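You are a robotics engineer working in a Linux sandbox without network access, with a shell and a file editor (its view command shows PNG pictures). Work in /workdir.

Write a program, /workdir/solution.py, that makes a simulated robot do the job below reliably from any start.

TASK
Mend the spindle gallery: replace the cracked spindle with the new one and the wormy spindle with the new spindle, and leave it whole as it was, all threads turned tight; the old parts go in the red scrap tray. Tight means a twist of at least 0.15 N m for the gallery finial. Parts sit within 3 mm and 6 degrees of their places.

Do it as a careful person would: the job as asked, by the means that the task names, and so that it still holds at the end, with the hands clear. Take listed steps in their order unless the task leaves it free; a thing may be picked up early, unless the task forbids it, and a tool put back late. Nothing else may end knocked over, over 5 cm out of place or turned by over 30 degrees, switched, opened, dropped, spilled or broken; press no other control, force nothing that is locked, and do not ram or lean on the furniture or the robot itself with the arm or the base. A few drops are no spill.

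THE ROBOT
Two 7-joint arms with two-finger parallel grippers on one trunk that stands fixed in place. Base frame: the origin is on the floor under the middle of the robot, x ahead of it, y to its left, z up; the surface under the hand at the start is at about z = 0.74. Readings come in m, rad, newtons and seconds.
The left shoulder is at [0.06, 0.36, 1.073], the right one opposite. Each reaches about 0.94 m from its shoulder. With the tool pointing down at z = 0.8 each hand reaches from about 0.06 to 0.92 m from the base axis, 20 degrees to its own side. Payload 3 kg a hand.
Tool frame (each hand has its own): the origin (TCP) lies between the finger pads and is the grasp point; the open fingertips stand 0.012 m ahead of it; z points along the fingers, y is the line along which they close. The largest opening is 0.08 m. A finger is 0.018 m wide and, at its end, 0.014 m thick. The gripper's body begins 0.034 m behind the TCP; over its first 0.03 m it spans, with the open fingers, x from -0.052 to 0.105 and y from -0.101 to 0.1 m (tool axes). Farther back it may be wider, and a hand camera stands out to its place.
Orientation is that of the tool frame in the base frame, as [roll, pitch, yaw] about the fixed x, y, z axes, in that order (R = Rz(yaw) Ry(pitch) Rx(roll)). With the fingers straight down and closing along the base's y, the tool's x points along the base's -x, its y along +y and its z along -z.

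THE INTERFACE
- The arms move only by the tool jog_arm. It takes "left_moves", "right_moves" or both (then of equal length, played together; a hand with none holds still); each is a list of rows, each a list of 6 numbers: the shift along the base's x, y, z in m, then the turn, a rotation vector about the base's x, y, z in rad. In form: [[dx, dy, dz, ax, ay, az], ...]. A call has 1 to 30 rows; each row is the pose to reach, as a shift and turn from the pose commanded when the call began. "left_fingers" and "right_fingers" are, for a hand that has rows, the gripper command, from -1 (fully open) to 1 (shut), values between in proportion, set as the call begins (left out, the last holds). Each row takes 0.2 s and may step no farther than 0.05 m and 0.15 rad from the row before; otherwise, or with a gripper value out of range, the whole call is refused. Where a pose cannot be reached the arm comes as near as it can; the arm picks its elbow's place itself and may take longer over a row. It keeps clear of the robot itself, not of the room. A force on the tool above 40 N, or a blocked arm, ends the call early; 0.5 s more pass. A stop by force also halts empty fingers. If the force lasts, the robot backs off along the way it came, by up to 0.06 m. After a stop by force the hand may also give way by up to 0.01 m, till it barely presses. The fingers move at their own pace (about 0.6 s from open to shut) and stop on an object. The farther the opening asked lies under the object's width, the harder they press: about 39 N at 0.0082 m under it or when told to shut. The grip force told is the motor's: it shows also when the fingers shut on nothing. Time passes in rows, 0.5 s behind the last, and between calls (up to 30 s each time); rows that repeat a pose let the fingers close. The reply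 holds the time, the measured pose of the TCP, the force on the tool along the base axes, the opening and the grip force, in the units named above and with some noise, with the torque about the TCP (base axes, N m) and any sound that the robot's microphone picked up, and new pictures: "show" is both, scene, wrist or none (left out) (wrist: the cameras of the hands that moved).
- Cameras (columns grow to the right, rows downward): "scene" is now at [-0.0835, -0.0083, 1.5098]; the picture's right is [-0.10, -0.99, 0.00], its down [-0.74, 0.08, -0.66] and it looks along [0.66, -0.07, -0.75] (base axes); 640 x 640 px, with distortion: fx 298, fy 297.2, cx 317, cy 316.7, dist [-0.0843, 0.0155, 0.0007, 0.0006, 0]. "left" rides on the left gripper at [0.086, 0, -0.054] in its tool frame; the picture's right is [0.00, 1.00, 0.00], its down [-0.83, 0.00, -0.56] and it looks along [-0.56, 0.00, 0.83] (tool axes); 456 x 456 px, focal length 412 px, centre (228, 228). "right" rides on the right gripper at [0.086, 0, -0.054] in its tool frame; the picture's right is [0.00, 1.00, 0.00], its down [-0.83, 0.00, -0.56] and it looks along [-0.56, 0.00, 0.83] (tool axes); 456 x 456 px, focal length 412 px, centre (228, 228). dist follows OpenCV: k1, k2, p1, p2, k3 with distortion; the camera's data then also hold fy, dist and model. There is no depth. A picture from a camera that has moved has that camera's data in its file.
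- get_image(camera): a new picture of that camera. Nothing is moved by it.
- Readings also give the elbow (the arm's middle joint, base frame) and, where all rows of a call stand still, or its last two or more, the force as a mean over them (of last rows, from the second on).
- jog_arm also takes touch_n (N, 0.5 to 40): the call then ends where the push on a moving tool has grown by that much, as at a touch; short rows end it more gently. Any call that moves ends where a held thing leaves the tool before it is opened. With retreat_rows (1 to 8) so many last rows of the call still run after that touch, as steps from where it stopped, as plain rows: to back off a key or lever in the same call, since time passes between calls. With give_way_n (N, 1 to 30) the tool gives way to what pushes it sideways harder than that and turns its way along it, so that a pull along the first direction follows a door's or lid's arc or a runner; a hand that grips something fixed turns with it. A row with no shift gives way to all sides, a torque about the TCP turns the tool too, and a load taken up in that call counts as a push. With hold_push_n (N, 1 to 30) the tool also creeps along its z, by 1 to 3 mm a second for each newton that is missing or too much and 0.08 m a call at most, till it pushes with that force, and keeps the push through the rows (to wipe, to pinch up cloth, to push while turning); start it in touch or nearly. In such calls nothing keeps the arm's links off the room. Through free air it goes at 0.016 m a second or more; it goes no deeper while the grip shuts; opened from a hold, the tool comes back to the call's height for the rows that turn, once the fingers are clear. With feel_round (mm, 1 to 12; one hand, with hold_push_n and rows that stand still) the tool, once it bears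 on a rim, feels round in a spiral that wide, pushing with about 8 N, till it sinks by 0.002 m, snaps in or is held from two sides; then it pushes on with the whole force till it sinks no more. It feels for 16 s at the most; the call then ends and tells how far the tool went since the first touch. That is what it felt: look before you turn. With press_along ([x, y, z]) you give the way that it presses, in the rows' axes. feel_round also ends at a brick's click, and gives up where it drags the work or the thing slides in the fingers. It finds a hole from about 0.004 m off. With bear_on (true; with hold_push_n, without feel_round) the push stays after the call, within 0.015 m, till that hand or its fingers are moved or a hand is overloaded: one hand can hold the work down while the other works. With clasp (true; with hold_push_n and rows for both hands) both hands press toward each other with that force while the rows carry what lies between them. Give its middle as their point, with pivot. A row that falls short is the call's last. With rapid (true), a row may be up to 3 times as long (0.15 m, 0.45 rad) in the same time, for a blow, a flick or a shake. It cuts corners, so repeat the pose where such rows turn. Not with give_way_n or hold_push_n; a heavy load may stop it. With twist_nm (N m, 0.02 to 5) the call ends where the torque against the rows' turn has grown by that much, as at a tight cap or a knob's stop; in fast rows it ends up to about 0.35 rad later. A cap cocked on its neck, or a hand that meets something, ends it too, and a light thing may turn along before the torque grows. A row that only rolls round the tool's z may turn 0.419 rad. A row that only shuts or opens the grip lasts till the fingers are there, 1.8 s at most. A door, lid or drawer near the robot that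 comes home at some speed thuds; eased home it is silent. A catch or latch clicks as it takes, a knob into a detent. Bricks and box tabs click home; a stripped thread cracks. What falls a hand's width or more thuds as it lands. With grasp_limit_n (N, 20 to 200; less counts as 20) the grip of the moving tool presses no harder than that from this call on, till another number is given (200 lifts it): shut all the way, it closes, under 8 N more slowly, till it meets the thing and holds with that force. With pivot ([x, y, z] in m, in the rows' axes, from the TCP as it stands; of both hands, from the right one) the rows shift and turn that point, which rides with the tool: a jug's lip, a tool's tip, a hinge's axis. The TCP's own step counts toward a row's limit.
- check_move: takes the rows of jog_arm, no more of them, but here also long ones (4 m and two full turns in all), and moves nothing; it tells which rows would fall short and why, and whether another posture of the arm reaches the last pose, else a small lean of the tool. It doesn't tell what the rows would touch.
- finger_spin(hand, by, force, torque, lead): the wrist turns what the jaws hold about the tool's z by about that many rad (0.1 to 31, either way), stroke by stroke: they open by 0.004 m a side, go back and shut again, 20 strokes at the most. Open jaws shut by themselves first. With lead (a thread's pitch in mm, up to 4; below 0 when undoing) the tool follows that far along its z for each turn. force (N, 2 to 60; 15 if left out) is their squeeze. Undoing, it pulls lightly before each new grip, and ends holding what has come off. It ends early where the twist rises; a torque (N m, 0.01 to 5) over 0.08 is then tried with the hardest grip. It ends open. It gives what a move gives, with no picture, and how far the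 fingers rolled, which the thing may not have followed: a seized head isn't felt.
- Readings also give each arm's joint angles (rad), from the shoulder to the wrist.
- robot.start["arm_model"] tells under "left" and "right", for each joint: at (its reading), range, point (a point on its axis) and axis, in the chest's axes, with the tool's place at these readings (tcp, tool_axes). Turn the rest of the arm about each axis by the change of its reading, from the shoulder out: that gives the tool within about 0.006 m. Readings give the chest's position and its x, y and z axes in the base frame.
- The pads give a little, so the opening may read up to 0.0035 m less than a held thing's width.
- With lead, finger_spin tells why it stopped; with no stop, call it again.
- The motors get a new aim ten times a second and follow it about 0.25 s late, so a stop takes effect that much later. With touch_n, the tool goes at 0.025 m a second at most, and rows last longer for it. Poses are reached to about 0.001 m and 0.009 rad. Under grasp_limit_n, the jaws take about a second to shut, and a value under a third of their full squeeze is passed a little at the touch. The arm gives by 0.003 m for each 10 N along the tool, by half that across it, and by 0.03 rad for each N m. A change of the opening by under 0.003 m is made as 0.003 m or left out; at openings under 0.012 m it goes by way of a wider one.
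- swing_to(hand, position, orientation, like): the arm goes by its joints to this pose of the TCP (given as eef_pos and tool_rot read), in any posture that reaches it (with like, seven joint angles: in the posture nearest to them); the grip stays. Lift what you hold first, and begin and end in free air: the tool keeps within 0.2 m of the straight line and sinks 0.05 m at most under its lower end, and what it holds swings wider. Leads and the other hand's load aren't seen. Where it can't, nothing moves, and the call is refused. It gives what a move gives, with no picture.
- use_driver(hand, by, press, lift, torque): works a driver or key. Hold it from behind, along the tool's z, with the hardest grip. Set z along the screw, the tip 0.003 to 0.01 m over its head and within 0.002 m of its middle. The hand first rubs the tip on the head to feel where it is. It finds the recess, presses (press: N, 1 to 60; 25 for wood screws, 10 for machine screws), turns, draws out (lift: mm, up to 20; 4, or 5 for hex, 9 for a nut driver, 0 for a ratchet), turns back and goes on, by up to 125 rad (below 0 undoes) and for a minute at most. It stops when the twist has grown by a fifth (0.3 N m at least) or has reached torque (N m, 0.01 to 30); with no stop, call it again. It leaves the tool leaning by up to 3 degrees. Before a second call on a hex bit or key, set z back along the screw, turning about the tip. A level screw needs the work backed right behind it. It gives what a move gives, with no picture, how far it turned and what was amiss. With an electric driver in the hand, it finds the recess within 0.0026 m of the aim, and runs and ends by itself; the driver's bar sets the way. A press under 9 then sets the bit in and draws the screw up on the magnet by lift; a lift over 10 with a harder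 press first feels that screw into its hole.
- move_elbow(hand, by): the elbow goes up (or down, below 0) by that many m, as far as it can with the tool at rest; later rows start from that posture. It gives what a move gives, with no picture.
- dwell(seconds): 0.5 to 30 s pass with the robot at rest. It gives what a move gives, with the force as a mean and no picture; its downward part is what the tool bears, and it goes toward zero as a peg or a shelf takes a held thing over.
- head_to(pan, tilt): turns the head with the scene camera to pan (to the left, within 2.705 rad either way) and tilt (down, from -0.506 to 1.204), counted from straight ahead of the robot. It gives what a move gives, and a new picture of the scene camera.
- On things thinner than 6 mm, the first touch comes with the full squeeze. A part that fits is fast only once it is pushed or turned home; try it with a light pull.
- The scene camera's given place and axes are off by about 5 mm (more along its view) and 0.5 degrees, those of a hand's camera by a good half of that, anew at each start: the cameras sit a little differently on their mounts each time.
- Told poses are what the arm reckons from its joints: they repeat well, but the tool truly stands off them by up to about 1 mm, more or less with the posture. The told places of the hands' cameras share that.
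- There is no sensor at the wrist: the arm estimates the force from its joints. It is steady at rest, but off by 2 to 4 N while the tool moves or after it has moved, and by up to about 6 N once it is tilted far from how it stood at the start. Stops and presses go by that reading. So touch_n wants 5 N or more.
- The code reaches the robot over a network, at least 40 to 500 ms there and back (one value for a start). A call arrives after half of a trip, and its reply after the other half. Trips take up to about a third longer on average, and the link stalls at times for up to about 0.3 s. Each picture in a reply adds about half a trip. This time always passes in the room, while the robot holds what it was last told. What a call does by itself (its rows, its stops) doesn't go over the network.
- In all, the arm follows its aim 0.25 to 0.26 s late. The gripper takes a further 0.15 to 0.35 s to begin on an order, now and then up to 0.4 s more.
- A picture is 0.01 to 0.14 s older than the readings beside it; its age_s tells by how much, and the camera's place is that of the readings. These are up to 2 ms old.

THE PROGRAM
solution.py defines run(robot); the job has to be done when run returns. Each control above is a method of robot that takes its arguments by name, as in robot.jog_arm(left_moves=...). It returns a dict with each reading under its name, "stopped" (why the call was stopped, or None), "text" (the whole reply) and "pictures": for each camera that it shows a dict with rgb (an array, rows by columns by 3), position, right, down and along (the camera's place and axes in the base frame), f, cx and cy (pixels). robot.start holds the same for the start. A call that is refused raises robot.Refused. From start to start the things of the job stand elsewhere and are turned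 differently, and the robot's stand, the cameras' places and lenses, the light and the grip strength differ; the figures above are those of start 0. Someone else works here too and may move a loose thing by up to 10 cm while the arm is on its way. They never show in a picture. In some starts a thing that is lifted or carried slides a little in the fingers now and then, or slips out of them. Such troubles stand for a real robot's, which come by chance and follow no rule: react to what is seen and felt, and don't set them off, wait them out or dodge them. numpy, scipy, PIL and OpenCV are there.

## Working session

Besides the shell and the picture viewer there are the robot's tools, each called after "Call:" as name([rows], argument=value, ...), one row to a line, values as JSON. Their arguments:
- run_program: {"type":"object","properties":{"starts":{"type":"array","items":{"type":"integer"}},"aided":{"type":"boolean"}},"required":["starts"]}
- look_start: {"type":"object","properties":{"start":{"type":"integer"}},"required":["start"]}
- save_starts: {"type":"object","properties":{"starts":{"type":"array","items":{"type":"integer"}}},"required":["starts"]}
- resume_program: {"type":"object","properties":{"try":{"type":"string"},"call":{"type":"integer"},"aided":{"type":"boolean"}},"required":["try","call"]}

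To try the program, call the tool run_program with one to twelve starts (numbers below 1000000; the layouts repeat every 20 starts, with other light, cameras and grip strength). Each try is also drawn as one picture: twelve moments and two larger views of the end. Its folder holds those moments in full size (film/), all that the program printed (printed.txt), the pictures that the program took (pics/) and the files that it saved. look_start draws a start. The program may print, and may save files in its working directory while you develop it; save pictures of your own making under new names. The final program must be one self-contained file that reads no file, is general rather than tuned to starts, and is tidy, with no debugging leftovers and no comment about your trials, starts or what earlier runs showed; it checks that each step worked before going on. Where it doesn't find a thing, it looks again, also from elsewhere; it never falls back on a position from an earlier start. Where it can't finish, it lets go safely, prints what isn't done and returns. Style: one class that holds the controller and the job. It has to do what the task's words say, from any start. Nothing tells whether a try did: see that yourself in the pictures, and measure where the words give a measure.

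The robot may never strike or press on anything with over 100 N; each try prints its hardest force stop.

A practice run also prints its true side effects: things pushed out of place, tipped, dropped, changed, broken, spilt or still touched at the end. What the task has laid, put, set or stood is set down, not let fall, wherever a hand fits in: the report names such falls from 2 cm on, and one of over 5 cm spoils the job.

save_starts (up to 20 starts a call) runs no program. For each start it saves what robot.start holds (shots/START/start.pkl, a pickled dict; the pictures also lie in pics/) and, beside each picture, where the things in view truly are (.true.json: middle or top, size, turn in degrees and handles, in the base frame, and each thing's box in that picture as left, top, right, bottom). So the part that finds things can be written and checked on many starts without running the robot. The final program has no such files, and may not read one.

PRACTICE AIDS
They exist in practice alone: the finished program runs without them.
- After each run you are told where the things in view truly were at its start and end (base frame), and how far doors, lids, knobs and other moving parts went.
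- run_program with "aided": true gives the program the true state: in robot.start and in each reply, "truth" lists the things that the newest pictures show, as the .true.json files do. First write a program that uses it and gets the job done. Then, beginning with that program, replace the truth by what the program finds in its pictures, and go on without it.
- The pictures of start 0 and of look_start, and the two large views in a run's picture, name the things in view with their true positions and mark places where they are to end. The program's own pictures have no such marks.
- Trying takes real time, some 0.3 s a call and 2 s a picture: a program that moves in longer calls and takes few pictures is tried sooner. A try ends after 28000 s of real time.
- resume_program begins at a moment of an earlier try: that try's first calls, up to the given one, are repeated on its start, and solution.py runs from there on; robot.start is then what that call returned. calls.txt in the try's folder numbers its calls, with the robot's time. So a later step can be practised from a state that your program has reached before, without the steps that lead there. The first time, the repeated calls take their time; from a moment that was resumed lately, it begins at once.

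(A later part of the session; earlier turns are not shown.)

```bash
cd /workdir && sed -n 560,1105p src/b_job.py
```

```text
                poses, low = [pose(shift) @ T for T in way.poses[:count]], way.low + shift
                if (gaps(way.body + shift, things).min() > margin + 0.005
                        and all(self.has_room(hand, T, 0.04, margin) for T in poses)
                        and self.is_bare(np.vstack([way.ground + shift, low[gaps(low, things) > 0.035]]))
                        and self.can_visit(hand, poses[0])):
                    return poses[0]
        raise RuntimeError(f'there is no free place for the {self.load[hand].name}')

    def beside_gallery(self, height):
        """Where the rail waits."""
        return self.base @ at(0, 550 * SIDE[self.holder], height)

    def lay_aside(self, hand):
        """Sets the load down on the table. A rail that is held on edge is then tipped over on to its face."""
        part = self.load[hand]
        goal = self.beside_gallery(TABLE_Z + 7) @ part.grip if part is self.rail else self.free_place(hand)
        self.travel(hand, raised(goal, 0.04))
        if not self.come_down(hand, raised(goal, 0.015), 0.027):
            raise RuntimeError(f'the {part.name} did not meet the table')
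        self.release(hand)
        if part is self.rail and part.width < part.widths[0]:
            self.set_jaws(hand, 0.08)
            self.move(hand, pose(self.tool(hand)[:3, 3] * [1, 1, 0] + (self.table + 0.036) * UP, goal[:3, :3]))
            self.jog(hand, self.tool(hand) @ at(y=55), 0.005, touch_n=10)
        self.move(hand, raised(self.tool(hand), 0.05), 0.015)

    # ------------------------------------------------------------ getting to know the place

    def survey(self):
        """Finds the gallery, the stand and the tray with the head camera, and shares out the work."""
        for hand in SIDE:
            self.park(hand)
        for pan, tilt_down in ((0.0, 0.8), (0.4, 0.9), (-0.4, 0.9), (0.0, 0.6)):
            self.call('head_to', pan=pan, tilt=tilt_down)
            view = self.look('scene')
            ahead = pose([0.65, pan, TABLE_HEIGHT]) @ at(z=-TABLE_Z)
            found = locate(view, gallery(), ahead, 0.45, np.linspace(-1.4, 1.4, 17))
            if found.support > 0.5 and found.contrast > 0.35:
                break
        else:
            raise RuntimeError('the gallery is not to be found')
        self.base = found.T
        around = pose(place(self.base, UP * TABLE_Z * MM))
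        self.stand = locate(view, stand(), around, 0.4, HALF_TURN, avoid=[(BOARD, self.base)]).T
        self.tray = locate(view, TRAY, around, 0.45, HALF_TURN, avoid=[(BOARD, self.base)]).T
        hands = sorted(SIDE, key=lambda hand: SIDE[hand] * (self.stand[1, 3] - self.base[1, 3]))
        if not self.in_reach(hands[0], self.base @ at(z=FINIAL_Z + 60) @ self.FINIAL_GRIP):
            hands.reverse()
        self.holder, self.fitter = hands
        self.rail.shaft = pose(R=np.array([-UP, X * SIDE[self.holder], -Y * SIDE[self.holder]]).T)

    def feel_height(self, hand):
        """How high the gallery stands, from a touch on its rail with the fingertips."""
        self.set_jaws(hand, 0.012)
        spot = self.base @ tool_pose(np.array([0, 77 * SIDE[hand], FINIAL_Z + FINGERTIP]) * MM)
        self.travel(hand, raised(spot, 0.012))
        if not self.jog(hand, raised(spot, -0.009), 0.001, touch_n=6):
            raise RuntimeError(f'the {hand} hand does not feel the rail')
        height = self.tool(hand)[2, 3] - (FINIAL_Z + FINGERTIP) * MM
        self.move(hand, raised(self.tool(hand), 0.04))
        self.set_jaws(hand, 0.08)
        return height

    def calibrate(self, hand, poses):
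        """Finds how the hand's camera sits on its mount, from views of the gallery at these tool poses."""
        for yaw in (0.0, 0.3, -0.3):
            overview = self.look_at_gallery(hand, (0, 0, 80), 0.42, yaw, 0.2)
            found = locate(overview, self.gallery(), self.base, 0.06, (-0.08, 0, 0.08))
            if found.support > 0.35 and found.contrast > 0.25:
                break
        else:
            raise RuntimeError(f'the {hand} hand does not see the gallery')
        self.base = found.T
        views = [overview] + [self.look_from(hand, self.base @ T) for T in poses]
        rough = fit([tinted(view, 'teal') for view in views], self.gallery(), self.base,
                    [8 * MM, 8 * MM, 3 * MM, 0.002, 0.002, 0.02], 30, mount=self.mount[hand])
        self.base = upright(rough.T)
        self.base[2, 3] = self.feel_height(hand)
        found = max((fit(views, self.gallery(), self.base, [3 * MM, 3 * MM, 0.05 * MM, 0.002, 0.002, 0.01], reach,
                         mount=rough.mount) for reach in (8, 14)), key=lambda f: f.support)
        if found.support < 0.6:
            raise RuntimeError(f'the views of the {hand} hand do not agree')
        self.mount[hand], self.base = found.mount, upright(found.T)
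        self.table = self.base[2, 3] + TABLE_Z * MM
        for view in views:
            view.eye = nudge(view.told, found.mount)
        return views

    def rate_spindles(self, hand, yaw=0.0):
        """For each slot, the blemishes of its spindle and whether that stands in its place."""
        rating = {}
        for y in (-77, 77):
            view = self.look_at_gallery(hand, (0, y, 68), 0.25, yaw, 0.5)
            base = self.measure_base([view])
            view = covered(view, self.obstacles('teal'))
            for slot in (slot for slot in SLOTS if slot * y > 0):
                seat = base @ at(0, slot, SLOT_Z)
                found = fit([view], SPINDLE, seat, [MM, MM, 2 * MM, 0.03, 0.03, 0])
                rating[slot] = blemishes(view, seat)
                rating[slot].seated = found.support > 0.4 and apart(found.T, seat) < 4 * MM
        return rating

    def examine(self):
        """Readies the hand that changes the spindles, and finds the slots of the cracked and the wormy one."""
        hand = self.fitter
        self.calibrate(hand, [viewpoint(np.array(point) * MM, distance, yaw * SIDE[hand], lean)
                              for point, distance, yaw, lean in (((0, 0, 110), 0.22, 1.0, -0.2),
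                                                                 ((0, 0, 110), 0.22, -1.0, 0.0),
                                                                 ((0, 50, 90), 0.2, 0.0, 0.6),
                                                                 ((0, -50, 90), 0.2, 0.0, 0.6))])
        worst = {slot: NS(share=0.0, length=0.0) for slot in SLOTS}
        for yaw in (0.0, 0.5, -0.5):
            for slot, seen in self.rate_spindles(hand, yaw).items():
                worst[slot] = max(worst[slot], seen, key=lambda b: b.share)
            order = sorted(SLOTS, key=lambda slot: -worst[slot].share)
            if worst[order[1]].share > 0.015 + 2 * worst[order[2]].share:
                break
        else:
            raise RuntimeError('the damaged spindles cannot be told from the sound ones')
        self.seek_stand(hand)
        self.park(hand)
        return sorted(order[:2], key=lambda slot: -worst[slot].length)

    def round_poses(self, hand, T):
        """Tool poses over T, a quarter turn apart, across the range of the wrist."""
        middle = self.bearing(hand, T) - SIDE[hand] * np.pi / 4
        return [tool_pose(T[:3, 3], middle + SIDE[hand] * k * np.pi / 2) for k in (1.5, 0.5, -0.5, -1.5)]

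    def prepare(self):
        """Readies the hand that takes the gallery apart, and looks over the table for a place for the finial."""
        hand = self.holder
        over = self.round_poses(hand, self.base @ at(z=FINIAL_Z + 75))
        self.calibrate(hand, [viewpoint(UP * 0.09, 0.24, lean=0.5)] + [inverse(self.base) @ T for T in over])
        self.seek_tray(hand)
        self.look_round(hand, self.work_spot())

    # ------------------------------------------------------------ the finial

    def track_finial(self):
        """Looks for a finial that has got away; it may be on its stud after all."""
        finial = self.finial
        if not finial.home and not self.load[self.holder] and finial.T is None:
            self.find(self.holder, finial)
            off = finial.T[:3, 3] - self.stud[:3, 3]
            if np.hypot(*off[:2]) < 8 * MM and off[2] > -0.01 and tilt(finial.T) < 0.25:
                finial.home, finial.T = True, None

    def look_over_middle(self):
        """Views of the middle of the gallery from all round."""
        hand = self.holder
        self.set_jaws(hand, 0.05)
        return [self.look_from(hand, T) for T in self.round_poses(hand, self.base @ at(z=FINIAL_Z + 55))]

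    def hover_over_finial(self):
        """Measures where the finial stands on its stud, and stays above it."""
        hand = self.holder
        self.park(hand)
        views = self.look_over_middle()
        seat = upright(self.measure_base(views) @ at(z=FINIAL_Z))
        found = max((fit(views, FINIAL, raised(seat, z * MM), [2 * MM, 2 * MM, MM, 0, 0, 0]) for z in (0, 3, 6)),
                    key=lambda f: f.support * f.contrast)
        self.stud = raised(found.T, seat[2, 3] - found.T[2, 3])
        if found.support < 0.35 or found.contrast < 0.3:
            self.finial.home, self.finial.last_seen, self.stud = False, seat, seat
            raise RuntimeError('the finial is not to be seen on its stud')
        self.set_jaws(hand, 0.04)
        self.travel(hand, self.round_poses(hand, raised(self.stud, 0.05))[2])

    def centre_on_finial(self):
        """Brings the open jaws round the finial on its stud, and returns how high it stands over the rail."""
        hand, view = self.holder, self.look(self.holder)
        found = max((fit([view], FINIAL, raised(self.stud, z * MM), [0.5 * MM, 0.5 * MM, 2 * MM, 0.01, 0.01, 0])
                     for z in (0, 2, 4, 6)), key=lambda f: f.support * f.contrast)
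        if found.support < 0.35 or found.contrast < 0.3:
            self.set_jaws(hand, 0.04)
            raise RuntimeError('the finial is not where it was measured')
        height = found.T[2, 3] - self.stud[2, 3]
        goal = tool_pose(self.stud[:3, 3] + UP * np.clip(height + 12.5 * MM, 14 * MM, 19 * MM), tool_yaw(self.tool(hand)))
        if apart(goal, self.tool(hand)) > 0.01:
            self.move(hand, goal, 0.01, touch_n=10)
        self.settle(hand, goal)
        return height

    def unscrew_finial(self):
        self.hover_over_finial()
        before = -np.inf
        for _ in range(10):
            height = self.centre_on_finial()
            if height > 4.5 * MM and height - before < 1.2 * MM and self.draw_finial_off():
                return
            before = height
            stopped = self.call('finger_spin', hand=self.holder, by=-31, force=30, torque=0.6, lead=-1.0)
            if 'come off' in (stopped or '') and self.draw_finial_off():
                return
        raise RuntimeError('the finial does not come off')

    def lift_finial(self):
        """Lifts the held finial a little and tells whether the gallery stayed behind; if not, lets it down again."""
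        hand, start = self.holder, self.tool(self.holder)
        caught = self.jog(hand, raised(start, 0.006), 0.002, touch_n=20)
        view = self.past_load(hand, self.look(hand))
        stayed, rose = (fit([view], self.gallery(), raised(self.base, z), [MM, MM, 0.3 * MM, 0.002, 0.002, 0.004])
                        for z in (0, 0.005))
        if not caught and stayed.support > max(rose.support + 0.1, 0.55):
            self.move(hand, raised(start, 0.02), 0.005, touch_n=10)
            return True
        self.jog(hand, start, 0.002, touch_n=8)
        return False

    def draw_finial_off(self):
        self.grasp(self.holder, self.finial, self.FINIAL_GRIP)
        if self.lift_finial():
            return True
        self.release(self.holder)
        self.finial.home = True
        return False

    def remove_finial(self):
        self.track_finial()
        if self.finial.home:
            self.unscrew_finial()
        self.hold(self.holder, self.finial)
        self.lay_aside(self.holder)
        self.finial.T = upright(self.finial.last_seen)

    def measure_stud(self):
        """Measures from all round where the finial has to sit, and sees that the rail lies in its place."""
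        views = self.look_over_middle()
        base = self.measure_base(views)
        rail = fit(views, RAIL, base @ at(z=RAIL_Z), [MM, MM, 3 * MM, 0.02, 0.02, 0.005], 10)
        if rail.support < 0.4 or apart(rail.T, base @ at(z=RAIL_Z)) > 2.5 * MM:
            self.rail.home = False
            raise RuntimeError('the rail does not lie in its place')
        found = fit(views, thing('gold', [STUD], screens=rail_shapes(RAIL_Z)[0]), base, [MM, MM, 0.2 * MM, 0, 0, 0], 4)
        self.stud = upright(found.T @ at(z=FINIAL_Z))

    def start_finial(self):
        """Sets the finial on top of its stud. The touch tells how far it has slid down, the picture the rest."""
        hand, finial = self.holder, self.finial
        top = raised(self.stud, STUD_LENGTH * MM)
        for _ in range(4):
            self.hold(hand, finial)
            self.travel(hand, raised(top, 0.025) @ finial.grip)
            self.settle(hand, raised(top, 0.008) @ finial.grip)
            touched = self.jog(hand, raised(self.tool(hand), -0.014), 0.0015, touch_n=5)
            view, tool = self.look(hand), self.tool(hand)
            resting = raised(self.held(hand), top[2, 3] - self.held(hand)[2, 3])
            rough = fit([tinted(view, 'gold')], FINIAL, resting, [4 * MM, 0.3 * MM, 0.1 * MM, 0, 0.05, 0], 24, tool)
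            found = fit([view], FINIAL, rough.T, [2 * MM, 0.3 * MM, 0.1 * MM, 0, 0.03, 0], 4, tool)
            seen = touched and found.contrast > 0.3
            if seen:
                finial.grip = inverse(found.T) @ tool
            if (seen and apart(found.T, top) < 2.5 * MM and tilt(found.T) < 0.08) or not self.lift_finial():
                self.load[hand], finial.home = None, True
                return
        raise RuntimeError('the finial does not come to sit on its stud')

    def turn_finial_hard(self, hand):
        """A short stroke with a firm grip, whose slipping limits the twist. Tells whether the finial resisted it."""
        middle = self.bearing(hand, self.tool(hand)) - SIDE[hand] * np.pi / 4
        centre, yaw = self.tool(hand)[:3, 3], middle + np.clip(self.roll(hand, self.tool(hand)), -1.0, 1.5)
        for lead in (0.4, 0.2):
            self.move(hand, tool_pose(centre, yaw + lead))
        self.set_jaws(hand, 0.0, grasp_limit_n=32)
        resisted = self.jog(hand, tool_pose(centre, yaw - 0.2), twist_nm=self.TIGHT_TWIST, turn_step=0.03)
        self.jog(hand, tool_pose(centre, tool_yaw(self.tool(hand)) - 0.45))
        self.set_jaws(hand, 0.04)
        return bool(resisted)

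    def refit_finial(self):
        hand, was_down = self.holder, False
        self.track_finial()
        if self.finial.home:
            self.hover_over_finial()
            self.centre_on_finial()
        else:
            self.seek_tray(hand)
            self.start_finial()
        for _ in range(9):
            stopped = self.call('finger_spin', hand=hand, by=31, force=15, torque=0.3, lead=1.0)
            down = self.centre_on_finial() < 2.2 * MM
            if down and (stopped or was_down) and self.turn_finial_hard(hand):
                self.move(hand, raised(self.tool(hand), 0.05))
                return
            was_down = down
        raise RuntimeError('the finial does not turn tight')

    # ------------------------------------------------------------ the rail

    def remove_rail(self):
        hand, rail = self.holder, self.rail
        if rail.home:
            grip = rail.shaft @ tool_pose(lean=np.pi / 2) @ at(z=-3)
            self.park(hand)
            self.set_jaws(hand, 0.05)
            view = self.look_from(hand, self.base @ at(z=RAIL_Z + 45) @ grip)
            found = fit([view], RAIL, self.base @ at(z=RAIL_Z), [1.5 * MM, 1.5 * MM, 0.5 * MM, 0, 0, 0.005])
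            if found.support < 0.45:
                raise RuntimeError('the rail is not to be seen on the gallery')
            self.move(hand, found.T @ grip, 0.01, touch_n=10)
            self.settle(hand, found.T @ grip)
            self.grasp(hand, rail, grip)
            self.move(hand, raised(self.tool(hand), 0.03), 0.005, touch_n=15)
        self.hold(hand, rail)
        self.travel(hand, self.beside_gallery(RAIL_Z) @ rail.grip, strict=False)
        self.jog(hand, self.beside_gallery(TABLE_Z + 45) @ rail.grip, 0.01, touch_n=8)

    def lower_rail(self):
        hand, rail = self.holder, self.rail
        self.hold(hand, rail)
        for x, y in self.NUDGES:
            views = []
            for back in (45, 0):
                self.travel(hand, self.base @ at(-back, 0, RAIL_Z + 48) @ rail.grip, strict=False)
                views.append(self.look_past_load(hand))
            seat = self.measure_base(views) @ at(x, y, RAIL_Z)
            self.settle(hand, raised(seat, 0.024) @ rail.grip)
            self.jog(hand, raised(self.tool(hand), -0.028), 0.003, touch_n=8)
            if self.held(hand)[2, 3] - seat[2, 3] < 4 * MM:
                self.release(hand)
                rail.home = True
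                self.move(hand, raised(self.tool(hand), 0.05))
                return
            self.move(hand, raised(seat, 0.04) @ rail.grip, 0.01)
        raise RuntimeError('the rail does not go down over its pins')

    def refit_rail(self):
        if not self.rail.home:
            self.lower_rail()
        self.measure_stud()

    # ------------------------------------------------------------ the spindles

    def stance(self, stops, grips):
        """One of the grips on an upright spindle, turned round it if need be, that serves at all the stops.

        The first that serves is taken, but a later one if the step keeps failing.
        """
        serving, tips = [], skin(fingers(0.02), 3 * MM)
        for yaw, grip in itertools.product((0.0, 0.12, -0.12, 0.3, -0.3, 0.6, -0.6), grips):
            grip = pose(R=turn(UP * yaw)) @ grip
            if (all(gaps(place(T @ grip, HAND_SKIN), self.obstacles()).min() > 2 * MM
                    and gaps(place(T @ grip, tips), self.obstacles('teal')).min() > 0 for T in stops)
                    and self.can_visit(self.fitter, *(T @ grip for T in stops))):
                serving.append(grip)
                if len(serving) >= self.setbacks:
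                    break
        if not serving:
            raise RuntimeError('the hand has no room at the spindle, or does not reach it')
        return serving[-1]

    def draw_spindle(self, part, T, stop, leans):
        """Grips the spindle that stands at pose T by its upper collar, ready to take it to the stop."""
        hand = self.fitter
        self.park(hand)
        grip = self.stance([T, stop], [tool_pose(part.holds[0] * UP, 0, lean) for lean in leans])
        self.set_jaws(hand, 0.034)
        view = self.look_from(hand, raised(T @ grip @ at(z=-35), 0.015))
        found = locate(view, SPINDLE, T, 0.006, spread=(2 * MM, 2 * MM, 0.5 * MM, 0.01, 0.01, 0))
        if found.support < 0.4:
            raise RuntimeError(f'the {part.name} is not to be seen in its place')
        goal = pose(place(found.T, grip[:3, 3]), T[:3, :3] @ grip[:3, :3])
        self.move(hand, goal, 0.01, touch_n=10)
        self.settle(hand, goal)
        self.grasp(hand, part, grip)

    def porch(self, slot):
        """Where a spindle is carried in front of its slot, clear of the gallery."""
        return self.base @ at(-100, 0.7 * slot, SLOT_Z + 26)

    def tray_pose(self, hand):
        """The tool pose that lays the held spindle in the tray, as level as may be and with its foot on the floor."""
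        grip, axis = self.load[hand].grip, np.linspace(-11, 102, 8)[:, None] * UP * MM
        others = [(SPINDLE.solids, part.T) for part in self.old if part.T is not None]
        for tip in min(abs(grip_lean(grip)) + 0.55, np.pi / 2) - np.arange(4) * 0.15:
            level, options = at(x=-43) @ pose(R=turn(Y * tip) @ turn(-UP * np.arctan2(grip[1, 2], grip[0, 2]))), []
            level = raised(level, max(9.5 * MM, -place(level @ grip, skin(fingers(0.032)))[:, 2].min()))
            for yaw, x, y in itertools.product(FULL_TURN, (-26, -13, 0, 13, 26), (-40, -20, 0, 20, 40)):
                rest = at(x, y, TRAY_FLOOR) @ pose(R=turn(UP * yaw)) @ level
                margin = (TRAY.solids[0].high - 3 * MM - np.abs(place(rest, axis)))[:, :2].min()
                T = self.tray @ rest @ grip
                if margin > 0.015 and self.in_reach(hand, T) and self.in_reach(hand, raised(T, 0.17)):
                    room = gaps(place(self.tray @ rest, axis) * [1, 1, 0] + (self.table + 0.014) * UP, others).min()
                    rolled = abs(self.roll(hand, T) - self.roll(hand, self.tool(hand)))
                    clear = self.clearance(raised(T, 0.004), 0.032)
                    if clear > 3 * MM:
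                        options.append((min(margin, 0.025) + 2 * min(room, 0.016) + 5 * min(clear, 0.008)
                                        - 0.004 * rolled, T))
            for _, T in sorted(options, key=lambda option: -option[0])[:40]:
                if self.can_visit(hand, T):
                    return T
        raise RuntimeError('the tray is out of reach')

    def lay_in_tray(self):
        hand = self.fitter
        self.measure_load(hand, self.look(hand))
        goal = self.tray_pose(hand)
        self.travel(hand, raised(goal, 0.05))
        self.come_down(hand, goal)
        view = self.past_load(hand, self.look(hand))
        floor = place(self.held(hand), np.outer([-11, 20, 50, 80], UP * MM))[:, None] + lattice(0.012, 0.004)
        floor = floor.reshape(-1, 3) * [1, 1, 0] + UP * (self.table + TRAY_FLOOR * MM)
        pixels = project(view, floor[in_sight(view, floor)])
        if apart(self.tool(hand), goal) > 0.022 or sample(view.tints['plain'], pixels).sum() > 0.1 * len(pixels):
            raise RuntimeError('the tray is no longer where it was seen')
        self.release(hand)
        self.move(hand, raised(self.tool(hand), 0.05), 0.015)

    def scrap_spindle(self, part, slot):
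        hand = self.fitter
        self.seek_tray(hand)
        if part.home:
            self.seek_stand(hand)
            self.draw_spindle(part, self.base @ at(0, slot, SLOT_Z), self.porch(slot), (0.7, 0.55, 0.3))
            self.filled.remove(slot)
            self.move(hand, raised(self.tool(hand), 0.02), 0.005, touch_n=30)
            self.travel(hand, self.porch(slot) @ part.grip)
        for _ in range(3):
            if self.load[hand]:
                self.lay_in_tray()
            self.find(hand, part)
            if self.in_tray(part):
                return
            self.pick_up(hand, part)
        raise RuntimeError(f'the {part.name} does not stay in the tray')

    def insert_spindle(self, slot):
        hand, over = self.fitter, self.base @ at(0, slot, SLOT_Z + 26)
        part = self.load[hand]
        part.grip = self.stance([self.porch(slot), over, self.base @ at(0, slot, SLOT_Z)], [untwisted(part.grip)])
        for T in (self.porch(slot), over):
            self.travel(hand, T @ part.grip)
        for x, y in self.NUDGES:
            for height in (18, 14):
                hole = place(self.measure_base([self.look_past_load(hand)]), np.array([x, slot + y, SLOT_Z]) * MM)
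                seat = pose(hole, turn(UP * (tool_yaw(self.tool(hand)) - tool_yaw(part.grip))))
                self.settle(hand, raised(seat, height * MM) @ part.grip, place(inverse(part.grip), -11 * MM * UP))
            self.jog(hand, raised(self.tool(hand), -0.017), 0.002, touch_n=5)
            if self.held(hand)[2, 3] - hole[2] < 4 * MM:
                self.release(hand)
                self.filled.append(slot)
                self.move(hand, raised(self.tool(hand) @ at(z=-35), 0.015), 0.015)
                return
            self.move(hand, raised(self.tool(hand), 0.008))
        raise RuntimeError(f'the {part.name} does not go into its hole')

    def fit_spindle(self, part, slot):
        hand = self.fitter
        if part.home:
            self.park(hand)
            self.seek_stand(hand)
            hole = min(self.stocked, key=lambda y: apart(self.stand @ at(0, y), self.porch(slot)))
            T = pose(place(self.stand, np.array([0, hole, STAND_Z]) * MM), self.base[:3, :3])
            self.draw_spindle(part, T, self.base @ at(0, slot, SLOT_Z), (0.4, 0.55, 0.25))
            self.stocked.remove(hole)
            self.move(hand, raised(self.tool(hand), 0.02), 0.005, touch_n=30)
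        if slot not in self.filled:
            self.hold(hand, part)
            self.insert_spindle(slot)

    def check_spindles(self):
        """Sees that a spindle stands in each slot, and puts back any that does not."""
        hand = self.fitter
        self.set_jaws(hand, 0.08)
        for slot, seen in self.rate_spindles(hand).items():
            if not seen.seated and not self.rate_spindles(hand, 0.4)[slot].seated:
                part = make_spindle('spindle')
                part.home, part.last_seen = False, self.base @ at(0, slot, SLOT_Z)
                self.filled = [other for other in self.filled if other != slot]
                self.persist(hand, self.fit_spindle, part, slot)
        self.park(hand)

    # ------------------------------------------------------------ the job

    def persist(self, hand, step, *arguments):
        """Does a step; after a setback, gets the hand clear and takes the step up again."""
        for attempt in range(6):
            self.setbacks = attempt
            try:
                if attempt and hand:
                    self.jog(hand, raised(self.tool(hand), 0.03), 0.01, touch_n=20)
                return step(*arguments)
            except (RuntimeError, self.robot.Refused) as setback:
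                print(f'Setback: {setback}.')
        raise RuntimeError('too many setbacks in one step')

    def replace_spindle(self, old, slot):
        try:
            self.persist(self.fitter, self.scrap_spindle, old, slot)
            self.undone.remove(f'the {old.name} is not in the tray')
        except RuntimeError:
            if old.home or self.load[self.fitter]:
                raise
        self.persist(self.fitter, self.fit_spindle, make_spindle('new spindle'), slot)
        self.undone.remove(f'the {old.name} is not replaced')

    def inspect(self):
        """A last look at the mended gallery."""
        self.set_jaws(self.holder, 0.08)
        for slot, seen in self.rate_spindles(self.holder).items():
            if not seen.seated or seen.share > 0.02:
                self.undone.append(f'the spindle {slot} mm from the middle does not look sound')
        self.park(self.holder)

    def mend(self):
        self.persist(None, self.survey)
        slots = self.persist(self.fitter, self.examine)
        self.persist(self.holder, self.prepare)
        self.undone.append('the finial is not tight')
        self.persist(self.holder, self.remove_finial)
        self.undone.append('the top rail is not back on')
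        self.persist(self.holder, self.remove_rail)
        for old, slot in zip(self.old, slots):
            self.replace_spindle(old, slot)
        self.persist(self.fitter, self.check_spindles)
        self.persist(self.holder, self.refit_rail)
        self.undone.remove('the top rail is not back on')
        self.persist(self.holder, self.refit_finial)
        self.undone.remove('the finial is not tight')
        self.persist(self.holder, self.inspect)

    def let_go(self):
        """Sets down what the hands hold, if need be right where they are, and gets them clear."""
        for hand in SIDE:
            with suppress(RuntimeError, self.robot.Refused):
                if self.load[hand]:
                    self.lay_aside(hand)
            with suppress(RuntimeError, self.robot.Refused):
                if self.load[hand]:
                    self.come_down(hand, raised(self.tool(hand), self.table + 0.015 - self.tool(hand)[2, 3]))
                    self.release(hand)
            with suppress(RuntimeError, self.robot.Refused):
                self.set_jaws(hand, 0.05)
                self.park(hand)

    def run(self):
        try:
            self.mend()
        except RuntimeError as trouble:
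            print(f'Giving up: {trouble}.')
            self.let_go()
        print('Not done: ' + '; '.join(self.undone) + '.' if self.undone else 'The gallery is mended.')


def run(robot):
    GalleryMender(robot).run()
```

```bash
cd /workdir && sed -n 300,320p src/b_job.py; cat dev/hooks.py; cat dev/x_force.py; cat dev/build.sh; cat dev/lg.sh; cat dev/st.py; cat dev/t15.py; ls runs | tail -30
```

```text
        body, tips, things = place(T, HAND_SKIN), place(T, skin(fingers(opening), 5 * MM)), self.obstacles()
        if load:
            body = np.vstack([body, place(T @ inverse(load.grip), skin(load.what.solids))])
        return min(gaps(body, things).min(), gaps(tips, things).min() + 2.5 * MM, body[:, 2].min() - self.table)

    def has_room(self, hand, T, opening, margin=3 * MM):
        """Whether the hand can come down to tool pose T."""
        return (self.in_reach(hand, T) and place(T, skin(fingers(opening), 1.0))[:, 2].min() > self.table + 0.5 * MM
                and all(self.clearance(raised(T, height), opening) > margin for height in (0, 0.02, 0.05, 0.09)))

    def past_load(self, hand, view):
        """The view, with what the hand holds blocking the sight."""
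        return covered(view, [(self.load[hand].what.solids, self.held(hand))] if self.load[hand] else [])

    def measure_base(self, views):
        """Measures the gallery anew, since it has some play in its cleats."""
        found = max((fit(views, self.gallery(), self.base @ at(x, y), [2 * MM, 2 * MM, MM, 0.002, 0.002, 0.006])
                     for x, y in ((0, 0), (2, 0), (-2, 0), (0, 2), (0, -2))), key=lambda f: f.support)
        if found.support < 0.45:
            raise RuntimeError('the gallery is not to be seen where it stood')
        self.base = upright(found.T)


# ================================================================ DEV HOOKS (not in the final program)
import functools, pickle, sys, traceback
np.set_printoptions(precision=4, suppress=True, linewidth=250)
LOG = open('log.txt', 'w')
STATE = NS(job=None, calls=0, truth=None, depth=0, drop=None, pics=[])
def log(*a): print(' ' * STATE.depth, *a, file=LOG, flush=True)
def _short(v):
    if isinstance(v, np.ndarray) and v.shape == (4, 4): return '<%s h%.1f t%.1f>' % (v[:3, 3].round(4), np.degrees(heading(v)), np.degrees(tilt(v)))
    if isinstance(v, NS) and hasattr(v, 'support'): return '%s s%.2f c%.2f' % (_short(v.T), v.support, v.contrast)
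    if isinstance(v, NS): return getattr(v, 'name', getattr(v, 'tint', 'ns'))
    if isinstance(v, (list, tuple)) and len(v) and isinstance(v[0], (NS, np.ndarray)): return '[%d]' % len(v)
    if isinstance(v, float): return '%.4f' % v
    return str(v)[:150]
def _truth(keys=('finial', 'rail', 'spindle', 'base', 'red scrap')):
    return '; '.join('%s %s y%d t%d' % (o['name'].replace('gallery ', '').replace('spindle', 'sp'), o['centre'], o['yaw'], o['tilt']) for o in STATE.truth or []
                     if 'centre' in o and any(k in o['name'] for k in keys) and 'leaflet' not in o['name'])
def _drop(robot, kw):
    """practice only: lets the held part go once it has been carried STATE.drop[name] metres"""
    hand = 'left' if 'left_moves' in kw else 'right'
    part = STATE.job.load[hand]
    if not part or hand + '_fingers' in kw: return None
    left = STATE.drop(part)
    if left is None: return None
    rows = np.array(kw[hand + '_moves']); way = np.cumsum(np.linalg.norm(np.diff(np.vstack([np.zeros(6), rows])[:, :3], axis=0), axis=1))
    if way[-1] < left[0]: left[0] -= way[-1]; return None
    k = int(np.searchsorted(way, left[0])); left[0] = np.inf
    job = STATE.job; start = job.tool(hand)
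    poses = [pose(start[:3, 3] + r[:3], turn(r[3:]) @ start[:3, :3]) for r in rows]
    k = max(0, k - 1)
    if k: job.now = robot.jog_arm(**job.rows(hand, poses[:k])); STATE.calls += 1
    log('DROP', part.name, _short(job.held(hand)))
    job.now = robot.jog_arm(**job.rows(hand, poses[k:k + 4]), **{hand + '_fingers': float(1 - (part.width + 0.012) / 0.04)}); STATE.calls += 2
    r = robot.jog_arm(**{hand + '_moves': [[0.0] * 6] * 4}); r = robot.jog_arm(**{hand + '_moves': [[0.0] * 6], hand + '_fingers': 1.0}); STATE.calls += 1; r['stopped'] = 'the held thing left the tool'
    return r
class _Robot:
    def __init__(self, robot): self._r = robot; self.start = robot.start; self.Refused = robot.Refused
    def __getattr__(self, name):
        def f(**kw):
            r = _drop(self._r, kw) if name == 'jog_arm' and STATE.drop else None
            if r is None: r = getattr(self._r, name)(**kw); STATE.calls += 1
            if name == 'get_image': STATE.pics.append(r['pictures'][kw['camera']])
            if name == 'get_image':
                STATE.truth = r.get('truth'); log('  #%d pic %s | %s' % (STATE.calls, kw['camera'], _truth()))
            elif name == 'check_move':
                if 'every row is in reach' not in r['text']: log('  #%d check' % STATE.calls, r['text'][:200])
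            elif 'time' in r:
                h = kw.get('hand') or ('left' if 'left_moves' in kw else 'right')
                extra = {k: v for k, v in kw.items() if not k.endswith('_moves') and k != 'hand'}
                more = [l for l in r['text'].split('\n') if not l.startswith(('left_', 'right_', 'chest', 'head', 'time')) and 'joints allow' not in l]
                log('  #%d %.1fs %s %s n%d %s ->' % (STATE.calls, r['time'], name[:4], h[0], len(kw.get(h + '_moves', [])), extra or ''), r[h + '_eef_pos'], r[h + '_tool_rot'], 'F', r[h + '_ft_force'], 'Tz', r[h + '_torque'][2], 'o', r[h + '_opening'], r[h + '_gripper_force'], 'q', np.round(r[h + '_joint angles'], 1).tolist(), *(['!!'] + more if more else []))
            return r
        return f
def _wrap(fn, name, skip=0):
    @functools.wraps(fn)
    def f(*a, **k):
        if skip: log('> %s' % name, *[_short(v) for v in a[skip:]])
        STATE.depth += 1
        try: r = fn(*a, **k)
        except RuntimeError as e:
            if not getattr(e, 'seen', 0): log('XX', name, e); e.seen = 1
            raise
        finally: STATE.depth -= 1
        if name == 'measure_load':
            p = a[0].load[a[1]]; log('< load', _short(a[0].held(a[1])), 'tcp in part', p.grip[:3, 3], 'lean %.3f' % np.arctan2(p.grip[0, 2], -p.grip[2, 2]))
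        elif name == 'calibrate': log('< mount', a[0].mount[a[1]], _short(a[0].base))
        elif name == 'rate_spindles': log('<', {k: '%.3f/%.0f/%s' % (b.share, b.length * 1e3, b.seated) for k, b in r.items()})
        elif name == 'find': log('< find', _short(a[2].T))
        elif name == 'plan_grip' and r: log('< plan', _short(r.goal), 'cost %.2f lean %.2f open %.3f' % (r.cost, grip_lean(inverse(a[2].shaft) @ r.grip), r.opening), r.grip[:3, 3])
        elif r is not None: log('< %s' % name, _short(r))
        return r
    return f
_QUIET = {'persist', 'can_visit', 'path', 'rows', 'route', 'call', 'tool', 'opening', 'held', 'bearing', 'roll', 'in_reach', 'jog', 'move', 'settle', 'travel', 'set_jaws', 'check_loads', 'fell_short', 'has_room', 'is_bare', 'misfit', 'spots_round', 'shoves', 'way_to_lay', 'work_spot', 'in_tray', 'beside_gallery', 'mend', 'look_past_load', 'look', 'look_from', 'look_at_gallery', 'gallery', 'obstacles', 'clearance', 'past_load', 'round_poses', 'best_pose', 'run', 'middle_yaw', 'model', 'hang', 'porch'}
for _n, _f in list(vars(GalleryMender).items()):
    if callable(_f) and not _n.startswith('_') and _n not in _QUIET: setattr(GalleryMender, _n, _wrap(_f, _n, 1))
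locate = _wrap(locate, 'locate')
_fit = fit
def fit(views, what, T, *a, **k):
    r = _fit(views, what, T, *a, **k)
    if sys._getframe(1).f_code.co_name != 'locate': log('   fit', what.tint, _short(r))
    return r
def run(robot):
    STATE.job = GalleryMender(_Robot(robot))
    try: STATE.job.run()
    except Exception as e:
        log(traceback.format_exc()); print('CRASH', repr(e)[:200])

_persist = GalleryMender.persist
def _p(self, hand, step, *a):
    STATE.step = step.__name__ + (str(a[1]) if len(a) > 1 else '')
    return _persist(self, hand, step, *a)
GalleryMender.persist = _p
_run = run
def run(robot):
    rng = np.random.default_rng(int(np.asarray(robot.start['pictures']['scene']['rgb']).sum()))
    reach = {'remove_finial': 0.25, 'remove_rail': 0.6, 'scrap_spindle102': 0.2, 'fit_spindle102': 0.25, 'scrap_spindle-52': 0.2, 'fit_spindle-52': 0.35, 'refit_rail': 0.7, 'refit_finial': 0.35}
    plan = {k: [rng.uniform(0.02, reach[k])] for k in rng.choice(list(reach), 3, replace=False)}
    print('plan', {str(k): round(v[0], 2) for k, v in plan.items()})
    STATE.drop = lambda part: plan.get(STATE.step)
    _run(robot)
#!/bin/bash
cd /workdir
cat src/a_vision.py src/b_job.py > solution.py
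[ "$1" = final ] || cat dev/hooks.py >> solution.py
for f in "${@:2}"; do cat $f >> solution.py; done
python3 -m py_compile solution.py && wc -l solution.py; rm -rf __pycache__; date
#!/bin/bash
# lg.sh run from-regex count [occurrence] [keep-regex for truth]
f=$(ls -d runs/*$1* | tail -1)/log.txt
awk -v pat="$2" -v k="${4:-1}" '$0 ~ pat {c++} c>=k' $f | python3 -c "
import sys,re
keep=sys.argv[1]
for l in sys.stdin:
    l=l.rstrip()
    if ' pic ' in l or l.startswith(' END'):
        a,_,b=l.partition('|' if '|' in l else 'END')
        l=a+'| '+';'.join(x for x in b.split(';') if re.search(keep,x))
    l=re.sub(r'\[-1.5708.*?\]|\[-3.1416.*?\]','',l); l=re.sub(r' q \[.*?\]','' if len(sys.argv)<3 else r'\g<0>',l); l=re.sub(r'(?<![0-9])0\.','.',l).replace('  ',' ').replace('jog_ ','').replace(\"'\",'')
    print(l[:260])
" "${5:-finial}" $6 2>/dev/null | head -$3
"""rebuilds the job's state from a log, up to the first line that matches"""
exec(open('dev/t8.py').read())
import pickle, itertools
START = pickle.load(open('shots/0/start.pkl', 'rb'))
def P(txt):
    m = re.search(r'<\[(.*?)\] h(\S+) t(\S+?)>', txt); return np.array(m[1].split(), float), np.radians(float(m[2])), np.radians(float(m[3]))
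def level(txt): p, h, t = P(txt); return V.pose(p, V.turn(V.UP * h))
def state(run, pat, k=1):
    run = sorted(glob.glob('runs/*%s*' % run))[-1]; lines = open(run + '/log.txt').read().split('\n')
    end = [i for i, l in enumerate(lines) if re.search(pat, l)][k - 1]; lines = lines[:end + 1]
    j = V.GalleryMender(V.NS(start=START, check_move=None)); j.holder, j.fitter = 'right', 'left'; j.can_visit = lambda *a: True
    j.rail.shaft = V.pose(R=np.array([-V.UP, -V.X, V.Y]).T); what = None; j.last = {}
    for l in lines:
        s = l.strip()
        if s.startswith('< mount'): j.base = level(s); j.table = j.base[2, 3] - 0.012
        if s.startswith('> seek ') : what = 'tray' if 'scrap' in s else 'stand'
        if s.startswith('< seek <'): setattr(j, what, level(s))
        if s.startswith('> grasp'):
            if 'finial' in s: j.finial.home = False; j.finial.T = None
            if 'rail' in s: j.rail.home = False
        if s.startswith('> draw_spindle'):
            p = P(s)[0]
            if 'new' in s: j.stocked.remove(min(j.stocked, key=lambda y: np.linalg.norm(V.place(j.stand, [0, y * MM, 0.024]) - p)))
            else: j.filled.remove(102 if 'cracked' in s else -52)
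        if s.startswith('> insert_spindle'): slot = int(s.split()[-1])
        if s.startswith('> release left') and 'slot' in dir() and slot and slot not in j.filled: j.filled.append(slot); slot = None
        m = re.search(r'finial (\[[^]]*\]) y\S+ t0', s)
        if m and ' pic ' in s and not j.finial.home and eval(m[1])[2] < 0.76: j.finial.T = V.pose(np.array(eval(m[1])) - [0, 0, 0.015])
        m = re.search(r'#(\d+)', s)
        if m: call = int(m[1])
        if s.startswith('< look_round'): upto = call
        if s.startswith('< find'): j.found = P(s)
    ps = [p for p in pics(run) if p.call <= upto][-4:]
    j.table_views = [V.covered(view_of(p), j.obstacles()) for p in ps]; j.files = [p.file for p in ps]; j.truth = ps[-1].truth
    return j
def spindle_pose(p, h, t, near):
    return V.pose(p, V.turn(V.UP * h) @ V.turn(V.Y * t))
exec(open('dev/st.py').read())
import collections, os
def case(run, k, kind):
    f = '/tmp/case_%s_%d.pkl' % (run, k)
    j = state(run, r'< find', k); hand = j.holder if kind != 'spindle' else j.fitter
    part = dict(rail=j.rail, finial=j.finial).get(kind) or V.make_spindle('new')
    if not os.path.exists(f):
        room = (V.lattice(0.26, 5 * MM)[:, None] + np.arange(5, 165, 5)[:, None] * MM * V.UP).reshape(-1, 3); what = part.what
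        fs = V.find_fallen(j.table_views, what, V.strays(j.table_views, what.tint, j.found[0] * [1, 1, 0] + j.table * V.UP + room, j.obstacles(what.tint)))
        pickle.dump([x for x in fs if np.linalg.norm(x.T[:3, 3] - j.found[0]) < 0.01][0].T, open(f, 'wb'))
    T = pickle.load(open(f, 'rb')); part.T = None
    return j, hand, part, T
def show(j, T): return (V.place(V.inverse(j.base), T[:3, 3]) * 1e3).round()
if __name__ == '__main__':
  for run, k, kind in [a.split(',') for a in sys.argv[1:]]:
    j, hand, part, T = case(run, int(k), kind); S = V.inverse(j.base) @ T @ part.shaft; t = time.time()
    ends = [0, 0.088] if kind == 'spindle' else [-0.17, 0.17]
    print(run, k, kind, 'ends', [(V.place(S, V.UP * e) * 1e3).round() for e in ends], 'tilt %.2f' % V.tilt(T), 'tray', show(j, j.tray), 'stand', show(j, j.stand), j.stocked, j.filled, j.files[0])
    p = j.plan_grip(hand, part, T)
    if p: print('  grip', show(j, p.goal), 'cost %.2f' % p.cost, 'yaw %.2f lean %.2f' % (V.tool_yaw(p.goal), V.grip_lean(p.goal)), p.grip[:3, 3].round(3), '%.0fs' % (time.time() - t)); continue
    try: a, b = j.plan_shove(hand, part, T); print('  drag', show(j, a), show(j, V.pose(b) @ a), 'yaw %.2f lean %.2f' % (V.tool_yaw(a), V.grip_lean(a)), '%.0fs' % (time.time() - t))
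    except RuntimeError as e: print('  ', e, '%.0fs' % (time.time() - t))
020_start60
020_start61
020_start63
020_start64
020_start67
020_start68
020_start69
020_start70
021_start33
021_start37
021_start39
021_start41
021_start47
021_start51
021_start53
021_start58
021_start59
021_start62
021_start65
021_start66
022_start39
022_start60
022_start61
022_start62
022_start63
022_start64
022_start65
022_start67
022_start68
022_start71
```

```bash
cd /workdir && for s in 62 65 71 60; do echo "== $s"; grep -nE "XX|DROP|< find|< plan |> lay_aside|< free_place" runs/022_start$s/log.txt | cut -c1-170 | head -40; done
```

```text
== 62
225:  > lay_aside right
227:   < free_place <[ 0.5    -0.0257  0.7555] h-120.0 t180.0>
257:  DROP top rail <[ 0.7186 -0.3319  0.9098] h-0.1 t0.1>
260:  XX remove_rail the top rail slipped out of the right hand
327:    < find <[ 0.6351 -0.3859  0.7468] h-5.0 t1.0>
332:    < plan <[ 0.6351 -0.3859  0.7558] h-95.0 t180.0> cost 0.22 lean 1.57 open 0.045 [0.    0.    0.009]
450:   < find <[ 0.4989 -0.1564  0.7549] h-163.3 t91.0>
570:   DROP wormy spindle <[ 0.6587 -0.146   0.7984] h-0.0 t0.1>
573:   XX scrap_spindle the wormy spindle slipped out of the left hand
614:   < find <[ 0.6258 -0.1813  0.7551] h15.2 t91.5>
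827:     < plan <[ 0.5004 -0.0254  0.754 ] h-105.0 t180.0> cost 0.19 lean -0.00 open 0.037 [0.    0.    0.014]
845:   DROP finial <[ 0.619  -0.0707  0.845 ] h34.4 t0.2>
848:   XX start_finial the finial slipped out of the right hand
883:   < find <[ 0.6327 -0.073   0.7411] h0.0 t0.0>
932:     < find <[ 0.6073 -0.0685  0.7403] h0.0 t0.0>
939:       XX plan_shove there is no getting at the finial where it lies
965:   < find <[ 0.6071 -0.0687  0.7405] h0.0 t0.0>
981:       XX plan_shove there is no getting at the finial where it lies
1007:   < find <[ 0.6076 -0.0686  0.7404] h0.0 t0.0>
1023:       XX plan_shove there is no getting at the finial where it lies
1049:   < find <[ 0.6073 -0.0685  0.7404] h0.0 t0.0>
1065:       XX plan_shove there is no getting at the finial where it lies
1091:   < find <[ 0.6074 -0.0684  0.7404] h0.0 t0.0>
1107:       XX plan_shove there is no getting at the finial where it lies
== 65
219:  > lay_aside right
221:   < free_place <[ 0.6295 -0.0162  0.7551] h-105.0 t180.0>
223:   DROP finial <[ 0.6299 -0.0167  0.822 ] h75.2 t0.0>
226:   XX lay_aside the finial slipped out of the right hand
254:   < find <[ 0.6185 -0.0548  0.7561] h-0.2 t113.5>
263:      XX plan_shove there is no getting at the finial where it lies
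289:   < find <[ 0.6185 -0.0548  0.756 ] h-0.2 t113.1>
298:      XX plan_shove there is no getting at the finial where it lies
324:   < find <[ 0.5998 -0.0624  0.7425] h60.1 t49.4>
333:      XX plan_shove there is no getting at the finial where it lies
403:   < find <[ 0.6    -0.0606  0.7435] h30.0 t46.3>
412:      XX plan_shove there is no getting at the finial where it lies
482:   < find <[ 0.6071 -0.0528  0.7386] h0.0 t0.0>
489:    < plan <[ 0.6071 -0.0528  0.7556] h-90.0 t180.0> cost 0.25 lean -0.00 open 0.037 [0.    0.    0.017]
504:     XX grasp the jaws did not get a proper hold of the finial
== 71
245:  > lay_aside right
247:   < free_place <[ 0.5294 -0.0351  0.7558] h-105.0 t180.0>
313:   DROP cracked spindle <[0.6716 0.0471 0.8142] h-0.2 t0.0>
316:   XX scrap_spindle the cracked spindle slipped out of the left hand
347:   < find <[ 0.593  -0.0087  0.7513] h-60.7 t91.2>
353:    < plan <[ 0.5902 -0.0048  0.7571] h150.1 t171.4> cost 2.32 lean -1.45 open 0.046 [0.006  0.     0.0047]
428:   < find <[ 0.5093 -0.2281  0.7559] h-68.1 t91.5>
574:    DROP wormy spindle <[ 0.5412 -0.1295  0.8029] h6.1 t20.1>
577:    XX lay_in_tray the wormy spindle slipped out of the left hand
618:   < find <[ 0.509  -0.2285  0.7553] h-72.2 t91.3>
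651:    DROP new spindle <[0.5311 0.0673 0.789 ] h0.2 t0.1>
654:    XX insert_spindle the new spindle slipped out of the left hand
690:     < find <[ 0.5654 -0.0031  0.7517] h124.5 t91.1>
695:     < plan <[ 0.5853 -0.0322  0.7567] h124.3 t162.8> cost 1.90 lean 1.89 open 0.032 [-0.0057  0.      0.0351]
713:    > lay_aside left
715:     < free_place <[0.5716 0.205  0.7581] h-165.0 t161.7>
759:     < find <[0.5394 0.1955 0.751 ] h-165.4 t91.2>
764:     < plan <[0.6235 0.2172 0.7574] h-165.5 t154.2> cost 0.52 lean 1.14 open 0.032 [-0.0082  0.      0.0867]
778:    > lay_aside left
780:     < free_place <[ 0.4516 -0.055   0.76  ] h-135.0 t155.3>
824:     < find <[ 0.3906 -0.1155  0.7518] h-136.4 t91.8>
829:     < plan <[ 0.4529 -0.055   0.7572] h-135.9 t154.2> cost 0.58 lean 1.15 open 0.032 [-0.0082  0.      0.0867]
846:    > lay_aside left
848:     < free_place <[ 0.4516 -0.035   0.7608] h90.0 t155.9>
889:     < find <[0.4533 0.0526 0.7511] h89.7 t91.2>
894:     < plan <[ 0.4525 -0.0343  0.7575] h89.5 t154.2> cost 0.45 lean 1.14 open 0.032 [-0.0082  0.      0.0867]
910:    > lay_aside left
913:     < free_place <[0.5916 0.185  0.761 ] h-105.0 t155.4>
925:    XX hold the new spindle cannot be brought into a proper grip
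961:     < find <[0.5718 0.1006 0.751 ] h-107.9 t90.9>
966:     < plan <[0.5928 0.1861 0.7572] h-103.8 t145.6> cost 0.54 lean 0.99 open 0.032 [-0.0075  0.      0.088 ]
1147:     < find <[ 0.6682 -0.6049  0.7474] h-2.2 t0.6>
1152:     < plan <[ 0.6682 -0.6049  0.7564] h-92.2 t180.0> cost 0.24 lean 1.57 open 0.045 [0.    0.    0.009]
1255:     < plan <[ 0.5294 -0.0351  0.7542] h-105.0 t180.0> cost 0.18 lean -0.00 open 0.037 [0.    0.    0.014]
1261:     XX pick_up the finial is no longer where it was seen
1288:   < find <[ 0.5026 -0.0896  0.7408] h0.0 t0.0>
1302:     < plan <[ 0.5026 -0.0896  0.7548] h-105.0 t180.0> cost 0.18 lean -0.00 open 0.037 [0.    0.    0.014]
1311:     XX pick_up the right hand does not get down to the finial
1338:   < find <[ 0.5033 -0.0887  0.7407] h0.0 t0.0>
1352:     < plan <[ 0.5033 -0.0887  0.7547] h-105.0 t180.0> cost 0.18 lean -0.00 open 0.037 [0.    0.    0.014]
== 60
217:  > lay_aside right
219:   < free_place <[0.5296 0.0363 0.7553] h-105.0 t180.0>
247:  DROP top rail <[ 0.6699 -0.3036  0.9092] h0.1 t0.2>
250:  XX remove_rail the top rail slipped out of the right hand
317:    < find <[ 0.6694 -0.3465  0.7621] h-166.4 t5.5>
322:    < plan <[ 0.6694 -0.3465  0.7621] h-76.2 t180.0> cost 0.05 lean 1.48 open 0.045 [0. 0. 0.]
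434:   < find <[ 0.4771 -0.0597  0.7555] h170.6 t91.5>
624:   < find <[ 0.462  -0.0898  0.7555] h111.0 t91.2>
749:   DROP top rail <[ 0.6701 -0.553   0.8834] h-0.1 t0.2>
752:   XX lower_rail the top rail slipped out of the right hand
821:     < find <[ 0.6674 -0.5192  0.7472] h-179.1 t0.9>
826:     < plan <[ 0.6674 -0.5192  0.7562] h-89.1 t180.0> cost 0.23 lean 1.57 open 0.045 [ 0.    -0.     0.009]
932:     < plan <[0.5295 0.0364 0.7551] h-90.0 t180.0> cost 0.18 lean -0.00 open 0.037 [0.    0.    0.014]
949:   DROP finial <[0.5292 0.0365 0.7909] h90.1 t0.1>
952:   XX start_finial the finial slipped out of the right hand
979:   < find <[0.5719 0.037  0.7572] h-150.0 t117.7>
992:     < plan <[0.5749 0.0389 0.7608] h-146.8 t171.4> cost 2.41 lean 2.20 open 0.037 [-0.0048  0.      0.0014]
1010:    > lay_aside right
1012:     < free_place <[0.5292 0.0363 0.7651] h135.0 t155.9>
1046:     < find <[0.5341 0.0417 0.7567] h119.9 t115.4>
1051:     < plan <[0.5366 0.038  0.7546] h-56.0 t180.0> cost 2.03 lean -2.01 open 0.037 [0.    0.    0.005]
1069:    > lay_aside right
1073:     < free_place <[0.4892 0.0363 0.7569] h-45.0 t137.0>
1107:     < find <[0.4958 0.0344 0.7559] h119.8 t114.2>
1111:     < plan <[0.4987 0.0303 0.7568] h-54.4 t171.4> cost 1.98 lean -1.84 open 0.037 [0.0029 0.     0.0042]
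1127:    > lay_aside right
1130:     < free_place <[0.4492 0.0563 0.7577] h-105.0 t137.0>
1164:     < find <[0.4535 0.0411 0.7569] h60.1 t116.5>
1168:     < plan <[0.4507 0.0366 0.7575] h-121.7 t162.8> cost 1.92 lean -1.73 open 0.037 [0.003  0.     0.0045]
1182:    > lay_aside right
1184:     < free_place <[ 0.6092 -0.2437  0.757 ] h90.0 t137.0>
1195:    XX hold the finial cannot be brought into a proper grip
1222:   < find <[ 0.6094 -0.225   0.7575] h-90.1 t117.5>
1236:     < plan <[ 0.6096 -0.2205  0.7551] h-92.9 t171.4> cost 2.27 lean 2.20 open 0.037 [0.    0.    0.005]
1254:    > lay_aside right
1256:     < free_place <[ 0.5892 -0.2437  0.7591] h-105.0 t155.9>
1289:     < find <[ 0.5856 -0.2436  0.7581] h-119.4 t118.0>
1294:     < plan <[ 0.5871 -0.2395  0.7557] h-109.3 t171.4> cost 1.96 lean 1.91 open 0.037 [0.    0.    0.005]
1308:    > lay_aside right
1310:     < free_place <[0.4492 0.0563 0.7566] h120.0 t155.9>
```

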